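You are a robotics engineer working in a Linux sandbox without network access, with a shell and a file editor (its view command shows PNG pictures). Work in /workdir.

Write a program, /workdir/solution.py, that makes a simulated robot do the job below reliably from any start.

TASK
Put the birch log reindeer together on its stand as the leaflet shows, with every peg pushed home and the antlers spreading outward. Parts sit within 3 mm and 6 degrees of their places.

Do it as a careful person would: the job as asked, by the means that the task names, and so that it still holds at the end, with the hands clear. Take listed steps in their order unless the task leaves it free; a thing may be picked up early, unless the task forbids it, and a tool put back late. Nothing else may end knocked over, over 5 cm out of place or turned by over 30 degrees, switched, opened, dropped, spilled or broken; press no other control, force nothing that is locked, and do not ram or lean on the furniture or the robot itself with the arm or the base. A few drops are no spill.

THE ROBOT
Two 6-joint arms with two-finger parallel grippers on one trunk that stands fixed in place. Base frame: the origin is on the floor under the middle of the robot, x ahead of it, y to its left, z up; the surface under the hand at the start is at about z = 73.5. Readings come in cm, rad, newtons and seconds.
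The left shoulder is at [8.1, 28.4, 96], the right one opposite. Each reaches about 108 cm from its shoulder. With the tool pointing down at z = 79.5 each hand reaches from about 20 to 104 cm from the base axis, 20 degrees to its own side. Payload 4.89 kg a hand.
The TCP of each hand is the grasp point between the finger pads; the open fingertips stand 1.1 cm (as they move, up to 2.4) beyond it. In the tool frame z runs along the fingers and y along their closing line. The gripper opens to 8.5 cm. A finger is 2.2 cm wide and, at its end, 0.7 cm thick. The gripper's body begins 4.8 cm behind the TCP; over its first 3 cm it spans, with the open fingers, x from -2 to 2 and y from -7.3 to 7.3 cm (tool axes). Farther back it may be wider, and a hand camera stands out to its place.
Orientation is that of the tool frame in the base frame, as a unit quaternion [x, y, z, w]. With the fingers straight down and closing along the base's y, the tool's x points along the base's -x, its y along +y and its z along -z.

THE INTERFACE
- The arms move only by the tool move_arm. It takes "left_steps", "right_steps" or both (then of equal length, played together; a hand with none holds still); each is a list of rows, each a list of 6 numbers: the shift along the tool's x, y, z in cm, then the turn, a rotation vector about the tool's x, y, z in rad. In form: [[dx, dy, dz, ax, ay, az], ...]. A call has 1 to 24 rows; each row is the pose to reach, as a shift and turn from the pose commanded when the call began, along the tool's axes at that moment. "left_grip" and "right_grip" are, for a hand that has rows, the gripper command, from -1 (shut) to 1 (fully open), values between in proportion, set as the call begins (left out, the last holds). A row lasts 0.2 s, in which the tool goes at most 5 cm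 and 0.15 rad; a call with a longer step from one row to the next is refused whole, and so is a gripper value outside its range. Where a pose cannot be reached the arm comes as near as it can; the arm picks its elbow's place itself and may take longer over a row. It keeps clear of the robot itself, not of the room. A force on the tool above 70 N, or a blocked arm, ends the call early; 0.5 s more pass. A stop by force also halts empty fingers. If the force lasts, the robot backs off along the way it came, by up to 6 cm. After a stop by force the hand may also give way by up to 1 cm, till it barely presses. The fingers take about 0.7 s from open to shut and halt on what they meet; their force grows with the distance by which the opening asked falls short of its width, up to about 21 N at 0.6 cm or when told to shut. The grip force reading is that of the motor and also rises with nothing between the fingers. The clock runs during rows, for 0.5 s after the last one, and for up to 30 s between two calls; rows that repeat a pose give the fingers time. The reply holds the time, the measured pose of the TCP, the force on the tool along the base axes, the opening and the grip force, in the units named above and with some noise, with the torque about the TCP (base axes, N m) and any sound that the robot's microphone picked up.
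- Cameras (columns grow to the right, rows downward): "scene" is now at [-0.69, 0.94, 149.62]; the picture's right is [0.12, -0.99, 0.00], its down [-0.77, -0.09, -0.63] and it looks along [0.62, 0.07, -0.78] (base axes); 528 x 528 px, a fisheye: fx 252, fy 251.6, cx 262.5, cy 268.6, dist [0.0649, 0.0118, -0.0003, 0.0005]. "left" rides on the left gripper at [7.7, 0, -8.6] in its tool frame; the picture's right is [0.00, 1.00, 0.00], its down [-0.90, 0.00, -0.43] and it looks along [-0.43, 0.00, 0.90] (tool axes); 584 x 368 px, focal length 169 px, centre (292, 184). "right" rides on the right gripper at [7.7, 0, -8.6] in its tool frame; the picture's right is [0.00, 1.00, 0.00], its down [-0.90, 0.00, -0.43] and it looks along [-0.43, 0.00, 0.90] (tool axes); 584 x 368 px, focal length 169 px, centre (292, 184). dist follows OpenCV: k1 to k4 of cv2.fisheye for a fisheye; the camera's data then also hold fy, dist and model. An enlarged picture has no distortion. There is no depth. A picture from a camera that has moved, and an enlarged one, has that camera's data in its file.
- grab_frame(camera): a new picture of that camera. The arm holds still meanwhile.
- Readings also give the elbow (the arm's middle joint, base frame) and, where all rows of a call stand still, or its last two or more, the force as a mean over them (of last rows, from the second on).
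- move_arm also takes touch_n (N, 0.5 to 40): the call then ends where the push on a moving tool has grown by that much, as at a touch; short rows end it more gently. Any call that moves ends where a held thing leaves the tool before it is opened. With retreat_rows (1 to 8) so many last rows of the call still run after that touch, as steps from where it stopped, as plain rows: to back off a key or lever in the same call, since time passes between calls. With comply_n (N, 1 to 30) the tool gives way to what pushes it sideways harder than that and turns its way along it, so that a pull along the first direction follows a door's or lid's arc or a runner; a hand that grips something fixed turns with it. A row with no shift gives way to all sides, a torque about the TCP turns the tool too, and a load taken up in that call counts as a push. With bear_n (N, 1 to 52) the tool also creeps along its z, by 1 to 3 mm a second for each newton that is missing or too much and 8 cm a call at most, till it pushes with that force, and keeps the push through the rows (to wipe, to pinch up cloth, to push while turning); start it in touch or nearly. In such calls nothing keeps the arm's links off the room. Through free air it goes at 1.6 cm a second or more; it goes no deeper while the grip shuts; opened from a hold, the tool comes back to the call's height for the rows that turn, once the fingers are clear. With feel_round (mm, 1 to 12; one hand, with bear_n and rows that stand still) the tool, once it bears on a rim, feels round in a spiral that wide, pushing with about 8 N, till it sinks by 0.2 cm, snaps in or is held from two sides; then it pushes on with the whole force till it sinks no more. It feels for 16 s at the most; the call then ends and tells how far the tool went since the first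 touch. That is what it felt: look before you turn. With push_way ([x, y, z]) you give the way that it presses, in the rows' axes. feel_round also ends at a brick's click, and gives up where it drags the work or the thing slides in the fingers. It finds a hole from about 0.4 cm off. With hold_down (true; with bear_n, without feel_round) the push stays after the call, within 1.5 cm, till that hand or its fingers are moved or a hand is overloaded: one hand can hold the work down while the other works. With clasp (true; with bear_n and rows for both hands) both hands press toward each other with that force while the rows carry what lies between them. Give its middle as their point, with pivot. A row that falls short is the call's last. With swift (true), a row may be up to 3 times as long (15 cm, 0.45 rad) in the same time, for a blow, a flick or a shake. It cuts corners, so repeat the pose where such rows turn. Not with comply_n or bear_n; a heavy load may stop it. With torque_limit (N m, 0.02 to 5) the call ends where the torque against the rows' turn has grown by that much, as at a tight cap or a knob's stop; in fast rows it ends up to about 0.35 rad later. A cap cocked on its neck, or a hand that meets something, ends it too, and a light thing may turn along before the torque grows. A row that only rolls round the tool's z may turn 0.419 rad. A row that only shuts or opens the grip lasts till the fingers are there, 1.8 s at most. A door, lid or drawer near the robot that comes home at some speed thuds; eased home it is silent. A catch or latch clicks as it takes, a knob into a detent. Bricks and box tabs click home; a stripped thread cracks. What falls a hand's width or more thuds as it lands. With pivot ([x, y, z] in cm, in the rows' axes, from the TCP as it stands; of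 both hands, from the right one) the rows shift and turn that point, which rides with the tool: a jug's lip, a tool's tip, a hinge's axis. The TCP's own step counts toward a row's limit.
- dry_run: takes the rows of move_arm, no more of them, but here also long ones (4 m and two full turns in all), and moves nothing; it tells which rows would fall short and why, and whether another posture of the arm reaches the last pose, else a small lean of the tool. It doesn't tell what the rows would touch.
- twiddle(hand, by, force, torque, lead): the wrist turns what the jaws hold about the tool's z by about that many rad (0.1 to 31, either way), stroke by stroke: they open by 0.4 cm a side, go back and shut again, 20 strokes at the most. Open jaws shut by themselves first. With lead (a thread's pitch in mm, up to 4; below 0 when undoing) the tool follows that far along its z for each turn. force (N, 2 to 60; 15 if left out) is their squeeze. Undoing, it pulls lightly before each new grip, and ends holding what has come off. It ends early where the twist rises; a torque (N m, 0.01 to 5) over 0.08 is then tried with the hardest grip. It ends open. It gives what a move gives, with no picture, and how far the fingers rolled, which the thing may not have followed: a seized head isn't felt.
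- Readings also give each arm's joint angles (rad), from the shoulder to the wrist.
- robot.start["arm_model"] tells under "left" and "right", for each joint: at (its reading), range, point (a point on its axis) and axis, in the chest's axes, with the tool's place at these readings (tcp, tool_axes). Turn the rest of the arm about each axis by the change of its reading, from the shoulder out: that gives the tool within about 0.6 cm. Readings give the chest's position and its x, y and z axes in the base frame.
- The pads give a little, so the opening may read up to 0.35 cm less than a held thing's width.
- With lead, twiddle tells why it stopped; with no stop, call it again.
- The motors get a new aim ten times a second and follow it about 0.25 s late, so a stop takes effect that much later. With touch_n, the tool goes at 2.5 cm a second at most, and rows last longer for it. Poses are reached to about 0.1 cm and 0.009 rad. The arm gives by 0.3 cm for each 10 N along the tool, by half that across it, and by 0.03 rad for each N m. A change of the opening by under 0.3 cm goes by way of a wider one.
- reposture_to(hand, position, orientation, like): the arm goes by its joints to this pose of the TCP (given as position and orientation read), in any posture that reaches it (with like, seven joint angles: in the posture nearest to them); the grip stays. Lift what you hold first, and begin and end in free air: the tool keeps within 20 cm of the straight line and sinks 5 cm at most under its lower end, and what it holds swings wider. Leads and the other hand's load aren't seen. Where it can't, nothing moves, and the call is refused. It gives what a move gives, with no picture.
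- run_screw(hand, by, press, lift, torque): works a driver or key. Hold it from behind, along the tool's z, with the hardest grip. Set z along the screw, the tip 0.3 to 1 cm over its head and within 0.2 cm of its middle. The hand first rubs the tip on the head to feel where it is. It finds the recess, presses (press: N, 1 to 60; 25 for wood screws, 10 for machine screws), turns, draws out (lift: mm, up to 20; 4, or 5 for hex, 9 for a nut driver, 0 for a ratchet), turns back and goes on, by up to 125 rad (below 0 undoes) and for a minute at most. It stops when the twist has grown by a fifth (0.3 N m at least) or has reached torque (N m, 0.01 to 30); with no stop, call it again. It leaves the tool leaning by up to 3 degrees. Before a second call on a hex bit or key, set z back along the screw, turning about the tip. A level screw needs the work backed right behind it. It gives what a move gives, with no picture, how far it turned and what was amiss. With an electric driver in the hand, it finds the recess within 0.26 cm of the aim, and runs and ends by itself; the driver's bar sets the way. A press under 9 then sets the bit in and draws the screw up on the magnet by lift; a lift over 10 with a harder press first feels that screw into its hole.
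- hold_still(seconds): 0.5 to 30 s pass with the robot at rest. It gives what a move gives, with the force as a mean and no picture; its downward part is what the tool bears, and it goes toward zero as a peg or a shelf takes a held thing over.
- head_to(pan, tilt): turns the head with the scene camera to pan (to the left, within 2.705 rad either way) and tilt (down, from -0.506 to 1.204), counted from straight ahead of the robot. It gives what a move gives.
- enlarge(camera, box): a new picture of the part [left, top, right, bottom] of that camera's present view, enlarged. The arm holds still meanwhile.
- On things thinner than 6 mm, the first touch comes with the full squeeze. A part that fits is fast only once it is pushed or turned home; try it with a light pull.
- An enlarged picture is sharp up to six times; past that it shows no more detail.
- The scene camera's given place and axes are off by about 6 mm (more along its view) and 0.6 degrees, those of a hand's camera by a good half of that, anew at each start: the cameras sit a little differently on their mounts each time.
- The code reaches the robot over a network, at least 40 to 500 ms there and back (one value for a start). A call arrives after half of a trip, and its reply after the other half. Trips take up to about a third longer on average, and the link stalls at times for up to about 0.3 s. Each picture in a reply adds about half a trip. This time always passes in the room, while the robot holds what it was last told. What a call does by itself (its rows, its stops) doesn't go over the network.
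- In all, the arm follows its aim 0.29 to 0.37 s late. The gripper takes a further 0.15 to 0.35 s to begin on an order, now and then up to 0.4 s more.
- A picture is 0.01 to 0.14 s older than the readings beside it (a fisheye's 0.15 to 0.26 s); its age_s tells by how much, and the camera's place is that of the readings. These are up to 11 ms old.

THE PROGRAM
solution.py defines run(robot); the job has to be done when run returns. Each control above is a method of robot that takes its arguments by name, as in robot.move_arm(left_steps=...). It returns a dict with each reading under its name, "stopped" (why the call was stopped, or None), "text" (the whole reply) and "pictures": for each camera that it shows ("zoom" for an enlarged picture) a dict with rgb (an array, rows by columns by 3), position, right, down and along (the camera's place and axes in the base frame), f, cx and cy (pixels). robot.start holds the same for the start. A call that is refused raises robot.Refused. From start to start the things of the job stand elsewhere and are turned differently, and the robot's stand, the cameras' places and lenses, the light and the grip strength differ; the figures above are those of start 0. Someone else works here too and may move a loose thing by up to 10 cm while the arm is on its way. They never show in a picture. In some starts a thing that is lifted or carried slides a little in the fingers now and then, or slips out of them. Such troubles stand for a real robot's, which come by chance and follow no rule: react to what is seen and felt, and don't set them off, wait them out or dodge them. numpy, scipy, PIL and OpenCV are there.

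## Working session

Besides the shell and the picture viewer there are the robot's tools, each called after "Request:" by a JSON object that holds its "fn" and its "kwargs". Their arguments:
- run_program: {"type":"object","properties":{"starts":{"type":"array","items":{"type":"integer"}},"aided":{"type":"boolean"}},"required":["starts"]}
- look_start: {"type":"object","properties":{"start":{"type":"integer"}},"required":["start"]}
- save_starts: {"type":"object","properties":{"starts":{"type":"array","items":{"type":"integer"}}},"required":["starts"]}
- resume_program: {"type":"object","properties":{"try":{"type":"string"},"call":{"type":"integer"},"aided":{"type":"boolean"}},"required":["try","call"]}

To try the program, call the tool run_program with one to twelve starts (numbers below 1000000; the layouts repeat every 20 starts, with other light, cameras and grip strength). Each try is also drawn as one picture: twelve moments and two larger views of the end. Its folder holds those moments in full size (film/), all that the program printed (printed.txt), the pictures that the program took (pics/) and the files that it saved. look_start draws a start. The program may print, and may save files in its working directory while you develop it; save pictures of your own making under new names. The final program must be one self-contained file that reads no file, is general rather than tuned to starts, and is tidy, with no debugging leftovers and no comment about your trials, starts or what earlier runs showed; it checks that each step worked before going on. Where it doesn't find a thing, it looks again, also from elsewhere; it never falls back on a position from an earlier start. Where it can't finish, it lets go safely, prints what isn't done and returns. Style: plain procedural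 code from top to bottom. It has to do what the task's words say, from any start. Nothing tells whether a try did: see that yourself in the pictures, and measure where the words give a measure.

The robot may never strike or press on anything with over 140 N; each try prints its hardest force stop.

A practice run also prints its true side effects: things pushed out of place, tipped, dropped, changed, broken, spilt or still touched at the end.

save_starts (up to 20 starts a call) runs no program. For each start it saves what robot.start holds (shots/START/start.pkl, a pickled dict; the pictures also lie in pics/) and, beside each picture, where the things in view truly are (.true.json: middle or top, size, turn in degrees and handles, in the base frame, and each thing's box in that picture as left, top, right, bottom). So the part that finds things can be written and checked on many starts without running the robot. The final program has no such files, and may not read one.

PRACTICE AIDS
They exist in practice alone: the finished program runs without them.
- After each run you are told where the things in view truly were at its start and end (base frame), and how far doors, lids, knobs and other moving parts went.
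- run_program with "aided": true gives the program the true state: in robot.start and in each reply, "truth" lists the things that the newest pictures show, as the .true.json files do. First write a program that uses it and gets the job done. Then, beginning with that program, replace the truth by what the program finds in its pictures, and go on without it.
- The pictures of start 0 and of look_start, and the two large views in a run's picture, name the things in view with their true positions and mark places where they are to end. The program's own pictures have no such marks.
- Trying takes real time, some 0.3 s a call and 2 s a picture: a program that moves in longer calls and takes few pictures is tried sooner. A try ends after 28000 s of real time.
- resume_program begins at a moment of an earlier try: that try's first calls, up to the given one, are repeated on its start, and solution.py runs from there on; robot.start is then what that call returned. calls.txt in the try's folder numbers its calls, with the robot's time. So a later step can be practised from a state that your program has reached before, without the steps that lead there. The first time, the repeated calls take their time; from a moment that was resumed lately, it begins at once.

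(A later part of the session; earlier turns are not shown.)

```bash
cd /workdir && ls && wc -l src/*.py && cat build.sh && cat sm
```

```text
__pycache__
base.py
build.sh
cal0.py
cal1.py
cal2.py
cal_start0.pkl
cases.pkl
debug_tail.py
dev.py
dev2.py
dr
drill.py
drop.py
ed.py
exp.py
fl
geo.py
geo1.py
geo2.py
geo3.py
geo4.py
geo5.py
lay.py
lg
mont.py
ms.py
off.py
pics
res.sh
res2.sh
res_a_0.pkl
res_a_1.pkl
res_b_0.pkl
res_b_1.pkl
res_c_0.pkl
res_c_1.pkl
res_d_0.pkl
res_d_1.pkl
rt
runs
see.py
shots
shp.py
sm
solution.py
src
src_022
src_024
src_031
src_old
start0
t1.py
t10.py
t11.py
t12.py
t13.py
t14.py
t15.py
t16.py
t17.py
t18.py
t19.py
t19h.py
t2.py
t20.py
t21.py
t22.py
t23.py
t24.py
t25.py
t26.py
t27.py
t28.py
t29.py
t3.py
t30.py
t31.py
t32.py
t33.py
t34.py
t35.py
t36.py
t37.py
t38.py
t39.py
t4.py
t5.py
t6.py
t7.py
t8.py
t9.py
  219 src/10_geometry.py
  189 src/20_parts.py
  217 src/30_vision.py
  312 src/40_arms.py
  343 src/50_looking.py
  477 src/60_handling.py
  155 src/70_run.py
 1912 total
#!/bin/bash
cd /workdir
if [ "$1" = final ]; then cat src/*.py > solution.py; else cat src/*.py debug_tail.py $1 > solution.py; fi
python -m py_compile solution.py && wc -l solution.py
#!/bin/bash
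for r in /workdir/runs/$1*; do echo $(basename $r) $(grep -c ' sits .* True' $r/log.txt) ok; grep -h '!!\| sits .* False\|end$' $r/log.txt | sed 's/  */ /g; s/\[ /[/g; s/ \]/]/g; s/ plan.*//' | cut -c1-170; done
```

```bash
cd /workdir && ./build.sh && cat debug_tail.py && cat src/10_geometry.py src/20_parts.py
```

```text
2027 solution.py


# ======== development only
import pickle as _pk, time as _tm, traceback as _tb
np.set_printoptions(precision=2, suppress=True, linewidth=200)
_D = dict(job=None, log=open("log.txt", "w"), n=0, views=[], fits=[], t0=_tm.time(), calls=0)
def _log(*a):
    j = _D["job"]
    print("%6.1f %5.0f #%d" % (j.reading["t"] if j else 0, _tm.time() - _D["t0"], _D["calls"]), *a, file=_D["log"], flush=True)
def _p(T):
    if T is None: return None
    r = as_row(T); return np.r_[r[:3], np.degrees(r[3:])]
def _tp(T): return _p(placed_at(T @ inverse(DOWN), T[:3, 3]))
def _wrap(name, before=None, after=None):
    f = globals()[name]
    def g(*a, **k):
        if before: before(*a, **k)
        try: r = f(*a, **k)
        except Trouble as e:
            if not hasattr(e, "told"): _log("  !!", name, e)
            e.told = 1; raise
        if after: after(r, *a, **k)
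        return r
    globals()[name] = g
def _after_call(r, job, control, **k):
    _D["calls"] += 1
    if _tm.time() - _D["t0"] > _D.get("cap", 4300): raise RuntimeError("time cap")
    if control == "move_arm":
        h = "left" if "left_steps" in k else "right"
        _log("   move", h, len(k[h + "_steps"]), {x: k[x] for x in k if "steps" not in x}, _tp(tool_pose(job, h)), "F", r[h + "_force"], "w", r[h + "_gripper_width"], "STOP " + str(r["stopped"]) if r["stopped"] else "", [l for l in r["text"].split("\n") if "sound" in l or "heard" in l or "short" in l] or "")
    if control == "dry_run" and "fall short" in r["text"]: _log("   dry", r["text"][:260].replace("\n", " "))
    if "truth" in r: _D["truth"] = r["truth"]
def _after_picture(v, job, camera, points=None):
    v["id"] = len(_D["views"])
    _D["views"].append(dict({k: x for k, x in v.items() if k not in ("image", "hiders")}, cam=camera, jpg=cv2.imencode(".jpg", v["image"].clip(0, 255).astype(np.uint8), [cv2.IMWRITE_JPEG_QUALITY, 97])[1],
        hands=[(opening(job, h), tool_pose(job, h)) for h in HANDS], poses=dict(job.poses), truth=_D.pop("truth", None)))
    _log("   pic", v["id"], camera, "f", round(v["f"]))
def _name(form): return next((n for n, k in _D["job"].kinds.items() if k.form is form), "hole")
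def _after_fit(r, form, guess, views, spread, slack=0.3):
    if _D.get("inner"): return
    _note(r, form, guess, views)
def _note(r, form, guess, views):
    n = _name(form)
    if n == "hole": return
    _D["fits"].append(dict(name=n, pose=r[0], guess=guess, score=r[1], views=[(v["id"], v["carrier"]) for v in views]))
    _log("   fit%d" % (len(_D["fits"]) - 1), n, [v["id"] for v in views], "%.2f" % r[1], _p(views[0]["carrier"] @ r[0]), "d", np.r_[change_between(guess, r[0])[:3], np.degrees(change_between(guess, r[0])[3:])])
def _after_best(r, form, guesses, views, *a):
    _D["inner"] = False; _note(r, form, guesses[0], views)
def _after_depth(r, job, name, sightings):
    _D["inner"] = False; _log("depth", name, "%.2f" % r[1], [np.round(apart(r[0], p), 1).tolist() for _, p in sightings], "base %.0f" % angle_between(*[v["pose"][:3, 3] - r[0][:3, 3] for v, _ in sightings]))
_wrap("fit_in_depth", after=_after_depth)
def _found(v, job, name):
    f = job.kinds[name].form; mid = apply(job.poses[name], (f["corners"].min(0) + f["corners"].max(0)) / 2); word = job.steps[name].sort
    tr = next((t for t in ([t for t in v["truth"] or [] if word in t["name"].split()] for v in _D["views"][::-1]) if t), None)
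    if tr and name in job.fallen:
        t = min(tr, key=lambda t: np.linalg.norm(mid - t["centre"])); _log("FOUND", name, mid, "off %.1f" % np.linalg.norm(mid - t["centre"]), "tilt %.0f/%.0f" % (angle_between(job.poses[name][:3, 2], UP), t["tilt"]))
_wrap("close_in_on", after=_found)
def _before_rec(*a, **k): _D["inner"] = True
def _after_rec(r, job, name, view, point, **k):
    _D["inner"] = False
    if r[0] is None: _log("   rec none", name, view["id"], point)
    else: _note(r, job.kinds[name].form, placed_at(r[0], point), [view])
_wrap("recognise", before=_before_rec, after=_after_rec)
def _save(job, name):
    st = {k: getattr(job, k) for k in vars(job) if k not in ("robot", "reading", "settled", "kinds", "grippers", "steps")}
    st["cams"] = {c: dict(p, rgb=np.zeros(p["rgb"].shape[:2] + (0,), np.uint8)) for c, p in job.robot.start["pictures"].items()}
    _pk.dump(st, open("state_%d.pkl" % _D["calls"], "wb"))
_wrap("close_in_on", before=_save)
_wrap("square_head", before=lambda job: _save(job, ""))
def _tr(name):
    return [(t["centre"], t["yaw"], t["tilt"]) for t in (_D["views"][-1]["truth"] or []) if name in t["name"]]
_wrap("new_job", after=lambda r, robot: _D.update(job=r))
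_wrap("call", after=_after_call)
_wrap("picture", after=_after_picture)
_wrap("fit", after=_after_fit)
_wrap("best_fit", before=lambda *a: _D.update(inner=True), after=_after_best)
_wrap("least_squares", after=lambda r, *a, **k: _log("calib", r.x * np.r_[[1, 1, 1, 57, 57, 57] * 2, 1, 1, 1, 57], "rms", r.fun[:-12].std().round(2), np.abs(r.fun[:-12]).reshape(-1, 8).max(1)))
for _n in ("mount", "pick", "push_home", "let_go", "seek", "seek_with", "watch", "park", "look_down_on", "close_in_on", "set_down", "put_back", "inspect", "turn_over", "recover", "withdraw", "drag_clear", "square_head", "follow_stand", "lower_and_let_go"):
    if _n in globals(): _wrap(_n, before=(lambda n: lambda job, *a, **k: _log(n, *[x for x in a if isinstance(x, str)]))(_n))
_wrap("sits_right", after=lambda r, job, name: name in job.poses and _log("sits", name, r, _p(inverse(seat_of(job, name)) @ job.poses[name]), "plan", _p(inverse(planned_pose(job, name)) @ job.poses[name])))
_wrap("approach", after=lambda r, job, name, *a: _log("plan", name, r and "%s w%.2f open %.1f lean %.0f %.0f cost %.1f" % (r.hand, r.width, r.wide, lean(job.poses[name] @ r.grasp), lean(r.end @ r.grasp), r.cost)))
_DROP = {}
def _carry(job, ends, offset, _f=carry_to):
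    rng = _D.setdefault("rng", np.random.default_rng(int(abs(job.robot.start["left_position"][0] * 1e3 + job.robot.start["right_position"][1] * 1e5))))
    name, done = job.held.name, _D.setdefault("dropped", [])
    if done.count(name) or rng.random() >= _DROP.get(job.steps[name].sort, 0): return _f(job, ends, offset)
    def dropping(job, hand, poses):
        k = int(rng.random() * len(poses))
        k = int(k * rng.random() ** _D.get("early", 0)); done.append(name)
        if k and follow(job, hand, poses[:k]): check_hold(job); raise Trouble("stopped")
        _log("FORCED DROP", name, k, len(poses))
        follow(job, hand, poses[k:k + 5], **{hand + "_grip": min(1, 2 * (job.held.width + 1.2) / WIDEST - 1)})
        set_opening(job, hand, 0); check_hold(job)
    keep = take_way; globals()["take_way"] = dropping
    try: return _f(job, ends, offset)
    finally: globals()["take_way"] = keep
carry_to = _carry
_wrap("carry_to")
_run = run
def run(robot):
    if "_STATE" in globals():
        def resumed(job):
            st = _pk.loads(__import__("base64").b64decode(_STATE)); _D["calls"] = _CALL
            class R:
                start = dict(robot.start, pictures=st.pop("cams"))
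                def __getattr__(s, k): return getattr(robot, k)
            vars(job).update(st); job.robot = R(); job.reading = robot.hold_still(seconds=0.5)
        globals().update(survey=resumed, read_arm=lambda *a: None)
    try: _run(robot)
    except Exception as e: print(e) if str(e) in ("stop", "time cap") else print(_tb.format_exc()[-900:])
    finally:
        _log("end"); _pk.dump(dict(views=_D["views"], fits=_D["fits"]), open("dbg.pkl", "wb"))
def _stop(r, job, name):
    if len(job.mounted) >= globals().get("_STOP", 99): raise RuntimeError("stop")
_wrap("tick_off", after=_stop)
"""Puts the birch log reindeer together on its stand: legs, body, neck, head, antlers, nose.

The head camera finds the things on the board. The hand cameras are calibrated on the stand's holes and then
place each part by fitting its outline to their pictures. One hand carries a part while the other watches from
the side, so that peg and hole are lined up by sight before the peg is pushed home.

Lengths are in cm, angles in degrees unless said otherwise, and poses are 4 x 4 matrices.
"""
from itertools import islice, product
from types import SimpleNamespace

import cv2
import numpy as np
from scipy.ndimage import maximum_filter, median_filter
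from scipy.optimize import least_squares
from scipy.spatial import ConvexHull, KDTree
from scipy.spatial.transform import Rotation, Slerp

# ---------------------------------------------------------------- poses

UP = np.array([0.0, 0.0, 1.0])


def shift(x=0.0, y=0.0, z=0.0):
    pose = np.eye(4)
    pose[:3, 3] = x, y, z
    return pose


def turn(x=0.0, y=0.0, z=0.0):
    """The pose that turns by a rotation vector."""
    pose = np.eye(4)
    pose[:3, :3] = cv2.Rodrigues(np.radians([x, y, z]))[0]
    return pose


def inverse(pose):
    back = np.eye(4)
    back[:3, :3] = pose[:3, :3].T
    back[:3, 3] = -pose[:3, :3].T @ pose[:3, 3]
    return back


def apply(pose, points):
    return np.asarray(points, float) @ pose[:3, :3].T + pose[:3, 3]


def as_row(pose):
    """A pose as its shift and its rotation vector in rad."""
    return np.r_[pose[:3, 3], Rotation.from_matrix(pose[:3, :3]).as_rotvec()]


def from_row(row):
    return shift(*row[:3]) @ turn(*np.degrees(row[3:]))


def placed_at(pose, point):
    moved = pose.copy()
    moved[:3, 3] = point
    return moved


def nudged(pose, change):
    """A pose shifted and turned about its own origin by a row, along the axes of the frame it is given in."""
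    return placed_at(from_row(change) @ pose, pose[:3, 3] + change[:3])


def change_between(start, end):
    """The row by which one pose has to be nudged to become another."""
    return np.r_[end[:3, 3] - start[:3, 3], as_row(end @ inverse(start))[3:]]


def apart(a, b):
    """How far poses differ: (cm, degrees)."""
    cosine = ((a[..., :3, :3] * b[..., :3, :3]).sum(axis=(-2, -1)) - 1) / 2
    return np.linalg.norm(a[..., :3, 3] - b[..., :3, 3], axis=-1), np.degrees(np.arccos(np.clip(cosine, -1, 1)))


def unit(vectors):
    return vectors / np.maximum(np.linalg.norm(vectors, axis=-1, keepdims=True), 1e-9)


def angle_between(a, b):
    return np.degrees(np.arccos(np.clip(unit(a) @ unit(b), -1, 1)))


def righting(way, to):
    """The least turn that brings one direction to another."""
    axis = np.cross(way, to)
    return turn(*angle_between(way, to) * (unit(axis) if np.linalg.norm(axis) > 1e-6 else np.array([1.0, 0.0, 0.0])))


# ---------------------------------------------------------------- shapes: convex solids and drawn lines


def box(x, y, z):
    return np.array(list(product(x, y, z)), float)


def ring(radius, z=0.0, sides=32):
    angles = (np.arange(sides) + 0.5) * 2 * np.pi / sides
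    return np.c_[radius * np.cos(angles), radius * np.sin(angles), np.full(sides, z)]


def oblong(half_x, half_y, z=0.0):
    return np.array([[-half_x, -half_y, z], [half_x, -half_y, z], [half_x, half_y, z], [-half_x, half_y, z]])


def turned_wood(*profile, sides=32):
    """A round piece from its radii and heights."""
    return np.vstack([ring(radius, z, sides) for radius, z in profile])


def solid(points):
    """A convex solid as its face planes, a ball around it and the heights of its foot and top."""
    middle = (points.min(axis=0) + points.max(axis=0)) / 2
    return {"planes": np.unique(np.round(ConvexHull(points).equations, 4), axis=0), "middle": middle,
            "radius": np.linalg.norm(points - middle, axis=1).max(), "foot": points[:, 2].min(), "top": points[:, 2].max()}


def height_over(piece, points):
    """How far points lie outside a solid at least; below 0 inside it."""
    return (points @ piece["planes"][:, :3].T + piece["planes"][:, 3]).max(axis=1)


def hull_edges(points):
    """The edges of a convex piece: their ends and the normals of the two faces that meet there."""
    hull = ConvexHull(points)
    normals = hull.equations[:, :3]
    return [(*points[np.delete(hull.simplices[i], k)], normals[i], normals[j])
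            for i, neighbours in enumerate(hull.neighbors) for k, j in enumerate(neighbours)
            if j > i and normals[i] @ normals[j] < 0.99999]


def edge_samples(edges, spacing):
    """Rows of place, direction, the two face normals and length, spread along edges."""
    samples = []
    for a, b, first, second in edges:
        length = np.linalg.norm(b - a)
        count = max(1, round(length / spacing))
        places = a + np.outer((np.arange(count) + 0.5) / count, b - a)
        samples.append(np.c_[places, np.tile(np.r_[(b - a) / length, first, second, length / count], (count, 1))])
    return np.vstack(samples)


def shape(pieces, lines=(), spacing=0.12):
    """A thing made of convex pieces, with lines (points, face normal) drawn on them, as points along its edges."""
    solids = [solid(points) for points in pieces]
    drawn = [(a, b, normal, normal) for points, normal in lines
             for a, b in (zip(points, np.roll(points, -1, axis=0)) if len(points) > 2 else [points])]
    samples = edge_samples([edge for points in pieces for edge in hull_edges(points)] + drawn, spacing)
    points, first, second = samples[:, 0:3], samples[:, 6:9], samples[:, 9:12]
    probes = points[np.unique(np.round(points / (3 * spacing)), axis=0, return_index=True)[1]]
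    bend = (first * second).sum(axis=1)

    def filled(offset):
        return np.any([height_over(piece, points + offset) < 0 for piece in solids], axis=0)

    flush = np.any([filled(0.04 * unit(beyond - bend[:, None] * face) - 0.015 * face)
                    for face, beyond in ((first, second), (second, first))], axis=0)
    keep = ~(flush & (np.abs(bend) < 0.9) & ~filled(0.03 * first) & ~filled(0.03 * second))
    corners = np.vstack(pieces)
    return {"points": points[keep], "along": samples[keep, 3:6], "first": first[keep], "second": second[keep],
            "sharp": ((bend < 0.75) | (bend > 0.999999))[keep], "length": samples[keep, 12], "solids": solids,
            "probes": np.vstack([probes, corners]), "corners": corners, **solid(corners)}


def meets_ball(ways, middle, radius):
    """Which lines through the origin, given by their unit directions, pass through a ball."""
    return middle @ middle - (ways @ middle) ** 2 < radius ** 2


def hidden(points, eye, form):
    """Which points lie behind a shape, as seen from the eye; all in the shape's frame."""
    behind = np.zeros(len(points), bool)
    ways = unit(points - eye)
    for piece in form["solids"]:
        near = np.flatnonzero(meets_ball(ways, piece["middle"] - eye, piece["radius"]) & ~behind)
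        normals, offsets = piece["planes"][:, :3], piece["planes"][:, 3:] + 0.015
        eye_over = normals @ eye[:, None] + offsets
        facing = eye_over[:, 0] > 0
        if len(near) and facing.any():
            over = normals @ points[near].T + offsets
            under, beyond = np.minimum(over[facing], 0), np.maximum(over[~facing], 0)
            leaves = (under / (under - eye_over[facing])).min(axis=0)
            enters = (beyond / (beyond - eye_over[~facing] + 1e-9)).max(axis=0, initial=0)
            behind[near] = leaves > enters
    return behind


def covered(points, eye, bodies):
    """Which points lie behind one of the bodies (shape, pose), as seen from the eye."""
    behind = np.zeros(len(points), bool)
    ways = unit(points - eye)
    for form, pose in bodies:
        near = meets_ball(ways, apply(pose, form["middle"]) - eye, form["radius"]) & ~behind
        if near.any():
            back = inverse(pose)
            behind[near] = hidden(apply(back, points[near]), apply(back, eye), form)
    return behind


def room_for_points(points, form, most):
    """The gap between points and a shape, in the shape's frame; no more than most is told."""
    for piece in form["solids"]:
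        near = points[np.linalg.norm(points - piece["middle"], axis=1) < piece["radius"] + max(most, 0)]
        if len(near):
            most = min(most, height_over(piece, near).min())
    return most


def room_between(movers, bodies, most=2.0):
    """The least gap between two lists of bodies (shape, pose); no more than most is told."""
    for (form, pose), (other, its_pose) in product(movers, bodies):
        relative = inverse(its_pose) @ pose
        if height_over(other, apply(relative, [form["middle"]]))[0] < form["radius"] + most:
            most = room_for_points(apply(relative, form["probes"]), other, most)
            most = room_for_points(apply(inverse(relative), other["probes"]), form, most)
    return most


# ---------------------------------------------------------------- the kit
# The board's frame lies on its top under the stand, with x toward the reindeer's tail. A part's frame lies on
# the face that meets its host, and every part goes in along its own -z.

DOWN = turn(y=180)
TABLE_HEIGHT, BOARD_THICKNESS, STAND_HEIGHT = 73.5, 0.9, 2.0
BOARD_EDGES = np.array([[-44, 44], [-22, 35.5]])
BARE_STAND = np.array([8.5, 5.32, 1])
LEG_HOLES = np.array([[-4, 1.15, 0], [4, 1.15, 0], [-4, -1.15, 0], [4, -1.15, 0]], float)
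LEG_TOPS = solid(box((-5, 5), (-2.5, 2.5), (5, 7)))


def square_peg(half_x, half_y, foot, tip, chamfer=0.13):
    shoulder = tip - chamfer * np.sign(tip - foot)
    return np.vstack([oblong(half_x, half_y, foot), oblong(half_x, half_y, shoulder),
                      oblong(half_x - chamfer, half_y - chamfer, tip)])


def planed_log(half_length, radius, axis, top):
    """A round log along x that is planed flat below and above."""
    angles = np.linspace(np.arcsin(-axis / radius), np.arcsin((top - axis) / radius), 17)
    return np.array([[x, side * radius * np.cos(angle), axis + radius * np.sin(angle)]
                     for x in (-half_length, half_length) for side in (-1, 1) for angle in angles])


def strip(half_length, half_width, z):
    """The borders of the bare wood along a log's flat."""
    return [(box((-half_length, half_length), [y], [z]), UP if z else -UP) for y in (-half_width, half_width)]


def board_shape():
    slab = box(*BOARD_EDGES, (-BOARD_THICKNESS, 0))
    leg_rack, antler_rack = box((16.1, 33.9), (5.6, 8.4), (0, 1.6)), box((24, 32), (-8.4, -5.6), (0, 1.4))
    neck_holder, nose_block = box((14.45, 17.7), (-9.6, -6.4), (0, 1.5)), box((-31, -28.6), (-8.2, -5.8), (0, 3.4))
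    return shape([slab, leg_rack, antler_rack, neck_holder, nose_block], spacing=0.3)


def leaflet_shape():
    """The leaning card with its prop, from the middle of its lower front edge."""
    return shape([np.vstack([box((-21, 21), (0, 19.3), [0]), box((-21, 21), (14, 15), [26.5])])], spacing=0.3)


def stand_shape():
    disc = turned_wood((1, -STAND_HEIGHT), (1, 0), sides=48) * [8.92, 5.59, 1]
    return shape([disc], [(ring(1, sides=48) * BARE_STAND, UP)] + [(ring(0.41) + hole, UP) for hole in LEG_HOLES])


def leg_shape():
    twig = turned_wood((0.7, 0), (0.77, 0.03), (0.8, 0.1), (0.8, 5.9), (0.77, 5.97), (0.7, 6), sides=24)
    pegs = turned_wood((0.23, -1.1), (0.395, -0.92), (0.395, 6.92), (0.23, 7.1), sides=24)
    return shape([twig, pegs], [(ring(0.41, 0), -UP), (ring(0.41, 6), UP)])


def body_shape():
    tail = apply(shift(5.82, 0, 4.54) @ turn(y=33), turned_wood((0.4, -0.4), (0.67, 0), (0.66, 0.66), (0.05, 2.05), sides=16))
    holes = [(oblong(0.47, 0.47, 4.4) + [-4.3, 0, 0], UP)] + [(ring(0.43) + hole, -UP) for hole in LEG_HOLES]
    return shape([planed_log(6.25, 2.7, 1.9, 4.4), tail], holes + strip(6.25, 0.82, 4.4))


def neck_shape():
    barrel = turned_wood((0.92, 0), (1.075, 0.07), (1.14, 0.22), (1.14, 2.18), (1.075, 2.33), (0.92, 2.4))
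    return shape([barrel, square_peg(0.455, 0.455, 0, -1.0), square_peg(0.455, 0.455, 2.4, 3.4)], spacing=0.08)


def head_shape():
    ear = turned_wood((0.18, 0), (0.49, 0.54), (0.1, 1.42), sides=16)
    ears = [apply(shift(2.5, side * 1.65, 2.39) @ turn(x=-60 * side), ear) for side in (-1, 1)]
    holes = [(oblong(0.31, 0.37, 3.3) + [1.61, side * 0.62, 0], UP) for side in (-1, 1)]
    holes += [(oblong(0.48, 0.48) + [0.5, 0, 0], -UP),
              (apply(shift(-3.1, 0, 1.46) @ turn(y=90), ring(0.32)), np.array([-1.0, 0.0, 0.0]))]
    return shape([planed_log(3.1, 2.0, 1.65, 3.3)] + ears, holes + strip(3.1, 0.91, 3.3) + strip(3.1, 0.91, 0))


def antler_shape():
    """Flat in y, spreading toward x."""

    def tine(*ends):
        return np.array([[x + a, y, z + b] for x, z in ends for a, b, _ in ring(0.4, sides=12) for y in (-0.295, 0.295)])

    fork, crown = (0.375, 1.56), (1.89, 3.31)
    stem = np.vstack([oblong(0.4, 0.295), tine(fork)])
    return shape([square_peg(0.35, 0.275, 0, -0.95, 0.02), stem, tine(fork, crown), tine((0.65, 2.11), (0.51, 4.46)),
                  tine(crown, (2.605, 5.96)), tine(crown, (3.98, 4.09))], spacing=0.08)


def nose_shape():
    ball = turned_wood(*[(0.885 * np.cos(a), 0.88 + 0.885 * np.sin(a)) for a in np.linspace(-1.5, 1.5, 13)], sides=24)
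    peg = turned_wood((0.3, 0.3), (0.3, -1.305), (0.185, -1.46), sides=24)
    return shape([ball, peg], [(ring(0.31, 0.06), -UP)], spacing=0.08)


def spins(count):
    return np.array([turn(z=360 * step / count) for step in range(count)])


def with_flips(turns, length):
    return np.vstack([turns, shift(z=length) @ DOWN @ turns])


def poses_on_floor(form, middle, alike, downs):
    """The poses of a shape over a floor with each of some directions downward, leaving out those that look alike."""
    poses, known = [], np.zeros((0, 3))
    for down in downs:
        if np.all(known @ down < np.cos(np.radians(14))):
            known = np.vstack([known, alike[:, :3, :3] @ down])
            poses.append(shift(z=((form["corners"] - middle) @ down).max()) @ righting(down, -UP) @ shift(*-middle))
    return poses


def resting_poses(form, middle, alike):
    """The poses in which a shape with this centre of mass stays put for sure, may come to rest, and may lean."""
    planes = form["planes"][np.argsort(form["planes"][:, 2])]
    heights = -(planes[:, :3] @ middle + planes[:, 3])

    def stands_on(down, height, footing):
        return height_over(form, middle + apply(righting(UP, down), ring(footing, height, 8))).max() < 0.003

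    firm, low = [], []
    for down, height in zip(planes[:, :3], heights):
        if stands_on(down, height, 0.0 if height < heights.min() + 0.05 else 0.8):
            firm.append(down)
        if height < heights.min() + 1.2 and stands_on(down, height, 0.0):
            low.append(down)
    rests = poses_on_floor(form, middle, alike, low + firm)
    any_way = [(spin @ turn(x=tilt))[:3, 2] for tilt in (90, 75, 105, 60, 120, 45, 135, 30, 150, 15, 165, 0, 180) for spin in spins(24)]
    leanings = poses_on_floor(form, middle, alike, low + firm + any_way)[len(rests):]
    return poses_on_floor(form, middle, alike, firm), rests, leanings


def kind(form, tint, middle, alike, peg=0.0, grips=()):
    """A sort of thing.

    alike are the turns that leave it looking the same, and peg is how deep it goes into its host. A grip is a
    tool pose on the part, the part's width there, how far the fingertips reach past it, and a cost. The tool
    may also be pitched about its closing line, turned half round and set off to the side.
    """
    middle = np.array(middle, float)
    variants = [(turn(y=pitch) @ swap @ shift(x=aside), 1.2 * abs(aside) ** 3)
                for pitch, swap, aside in product(range(-180, 180, 15), spins(2), (0, -0.6, 0.6, -0.95, 0.95))]
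    grasps = [(pose @ variant, width, depth, cost + extra) for pose, width, depth, cost in grips for variant, extra in variants]
    firm_rests, rests, leanings = resting_poses(form, middle, alike)
    return SimpleNamespace(form=form, tint=tint, middle=middle, alike=alike, peg=peg, firm_rests=firm_rests, rests=rests,
                           leanings=leanings, grasps=[np.array(column) for column in zip(*grasps)])


def log_grips(radius, axis, top, places, rolls):
    """Grips across a planed log: on its round sides, rolled by these angles, and on its two flats."""
    return [(shift(x, 0, axis) @ turn(x=roll) @ DOWN, 2 * radius, 1.1, abs(x - places[0]) + abs(roll) / 15)
            for x in places for roll in rolls] + [(shift(x, 0, top / 2) @ turn(x=90) @ DOWN, top, 1.1, 2.0) for x in places]


def kit():
    """The sorts of things on the board."""
    half_round = spins(24)[:12]
    leg_grips = [(spin @ shift(z=z) @ DOWN, 1.6, 1.3, 0.0) for spin in half_round for z in (4.9, 1.1)]
    body_grips = log_grips(2.7, 1.9, 4.4, (0, -1.5, 1.5, -4), (0, -18, 18, -36, 36, -54, 54))
    neck_grips = [(spin @ shift(z=z) @ DOWN, 2.3, 0.85, abs(z - 1.2)) for spin in half_round for z in (1.2, 0.8, 1.6)]
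    head_grips = log_grips(2.0, 1.65, 3.3, (0.2, -1.2), (0, -20, 20, -40, 40, -58, 58))
    head_grips += [(shift(z=1.65) @ turn(z=90) @ DOWN, 6.2, 1.3, 10.0)]
    antler_grips = [(shift(1.1, 0, 2.9) @ DOWN, 0.6, 1.3, 0.0)]
    antler_grips += [(shift(x, 0, z) @ turn(y=slant) @ turn(z=90) @ DOWN, width, 0.8, cost) for x, z, slant, width, cost in
                     ((2.26, 3.99, -3.4, 4.25, 2.0), (0, 0.3, 0, 0.8, 6.0), (2.5, 5.6, 15, 0.8, 6.0), (3.7, 3.99, 69.5, 0.8, 6.0))]
    nose_grips = [(spin @ shift(z=0.88) @ DOWN, 1.8, 0.9, 0.0) for spin in half_round]
    return {
        "board": kind(board_shape(), "dark", (0, 0, 0), spins(1)),
        "leaflet": kind(leaflet_shape(), "bark", (0, 9, 8), spins(1)),
        "stand": kind(stand_shape(), "dark", (0, 0, -1), spins(2)),
        "leg": kind(leg_shape(), "bark", (0, 0, 3), with_flips(spins(24), 6), 1.1, leg_grips),
        "body": kind(body_shape(), "bark", (0, 0, 2.1), spins(1), 1.1, body_grips),
        "neck": kind(neck_shape(), "red", (0, 0, 1.2), with_flips(spins(4), 2.4), 1.12, neck_grips),
        "head": kind(head_shape(), "bark", (0, 0, 1.65), spins(1), 1.12, head_grips),
        "antler": kind(antler_shape(), "dark", (1.3, 0, 2.7), spins(1), 0.95, antler_grips),
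        "nose": kind(nose_shape(), "red", (0, 0, 0.6), spins(24), 1.46, nose_grips),
    }


def leaflet_steps():
    """The parts in the leaflet's order: (name, sort, host, seat on the host, seat in the board's holders)."""
    steps = [(f"leg {i + 1}", "leg", "stand", shift(*hole), shift(17.5 + 5 * i, 7, 1.6)) for i, hole in enumerate(LEG_HOLES)]
    return steps + [
        ("body", "body", "stand", shift(z=6.0), None),
        ("neck", "neck", "body", shift(-4.3, 0, 4.28), None),
        ("head", "head", "neck", shift(-0.5, 0, 2.28), None),
        ("first antler", "antler", "head", shift(1.61, 0.62, 3.3) @ turn(z=90), shift(30.5, -7, 1.4) @ turn(z=90)),
        ("second antler", "antler", "head", shift(1.61, -0.62, 3.3) @ turn(z=-90), shift(25.5, -7, 1.4) @ turn(z=-90)),
        ("nose", "nose", "head", shift(-3.1, 0, 1.46) @ turn(y=-90), shift(-31.08, -7, 2.38) @ turn(y=-90)),
    ]
```

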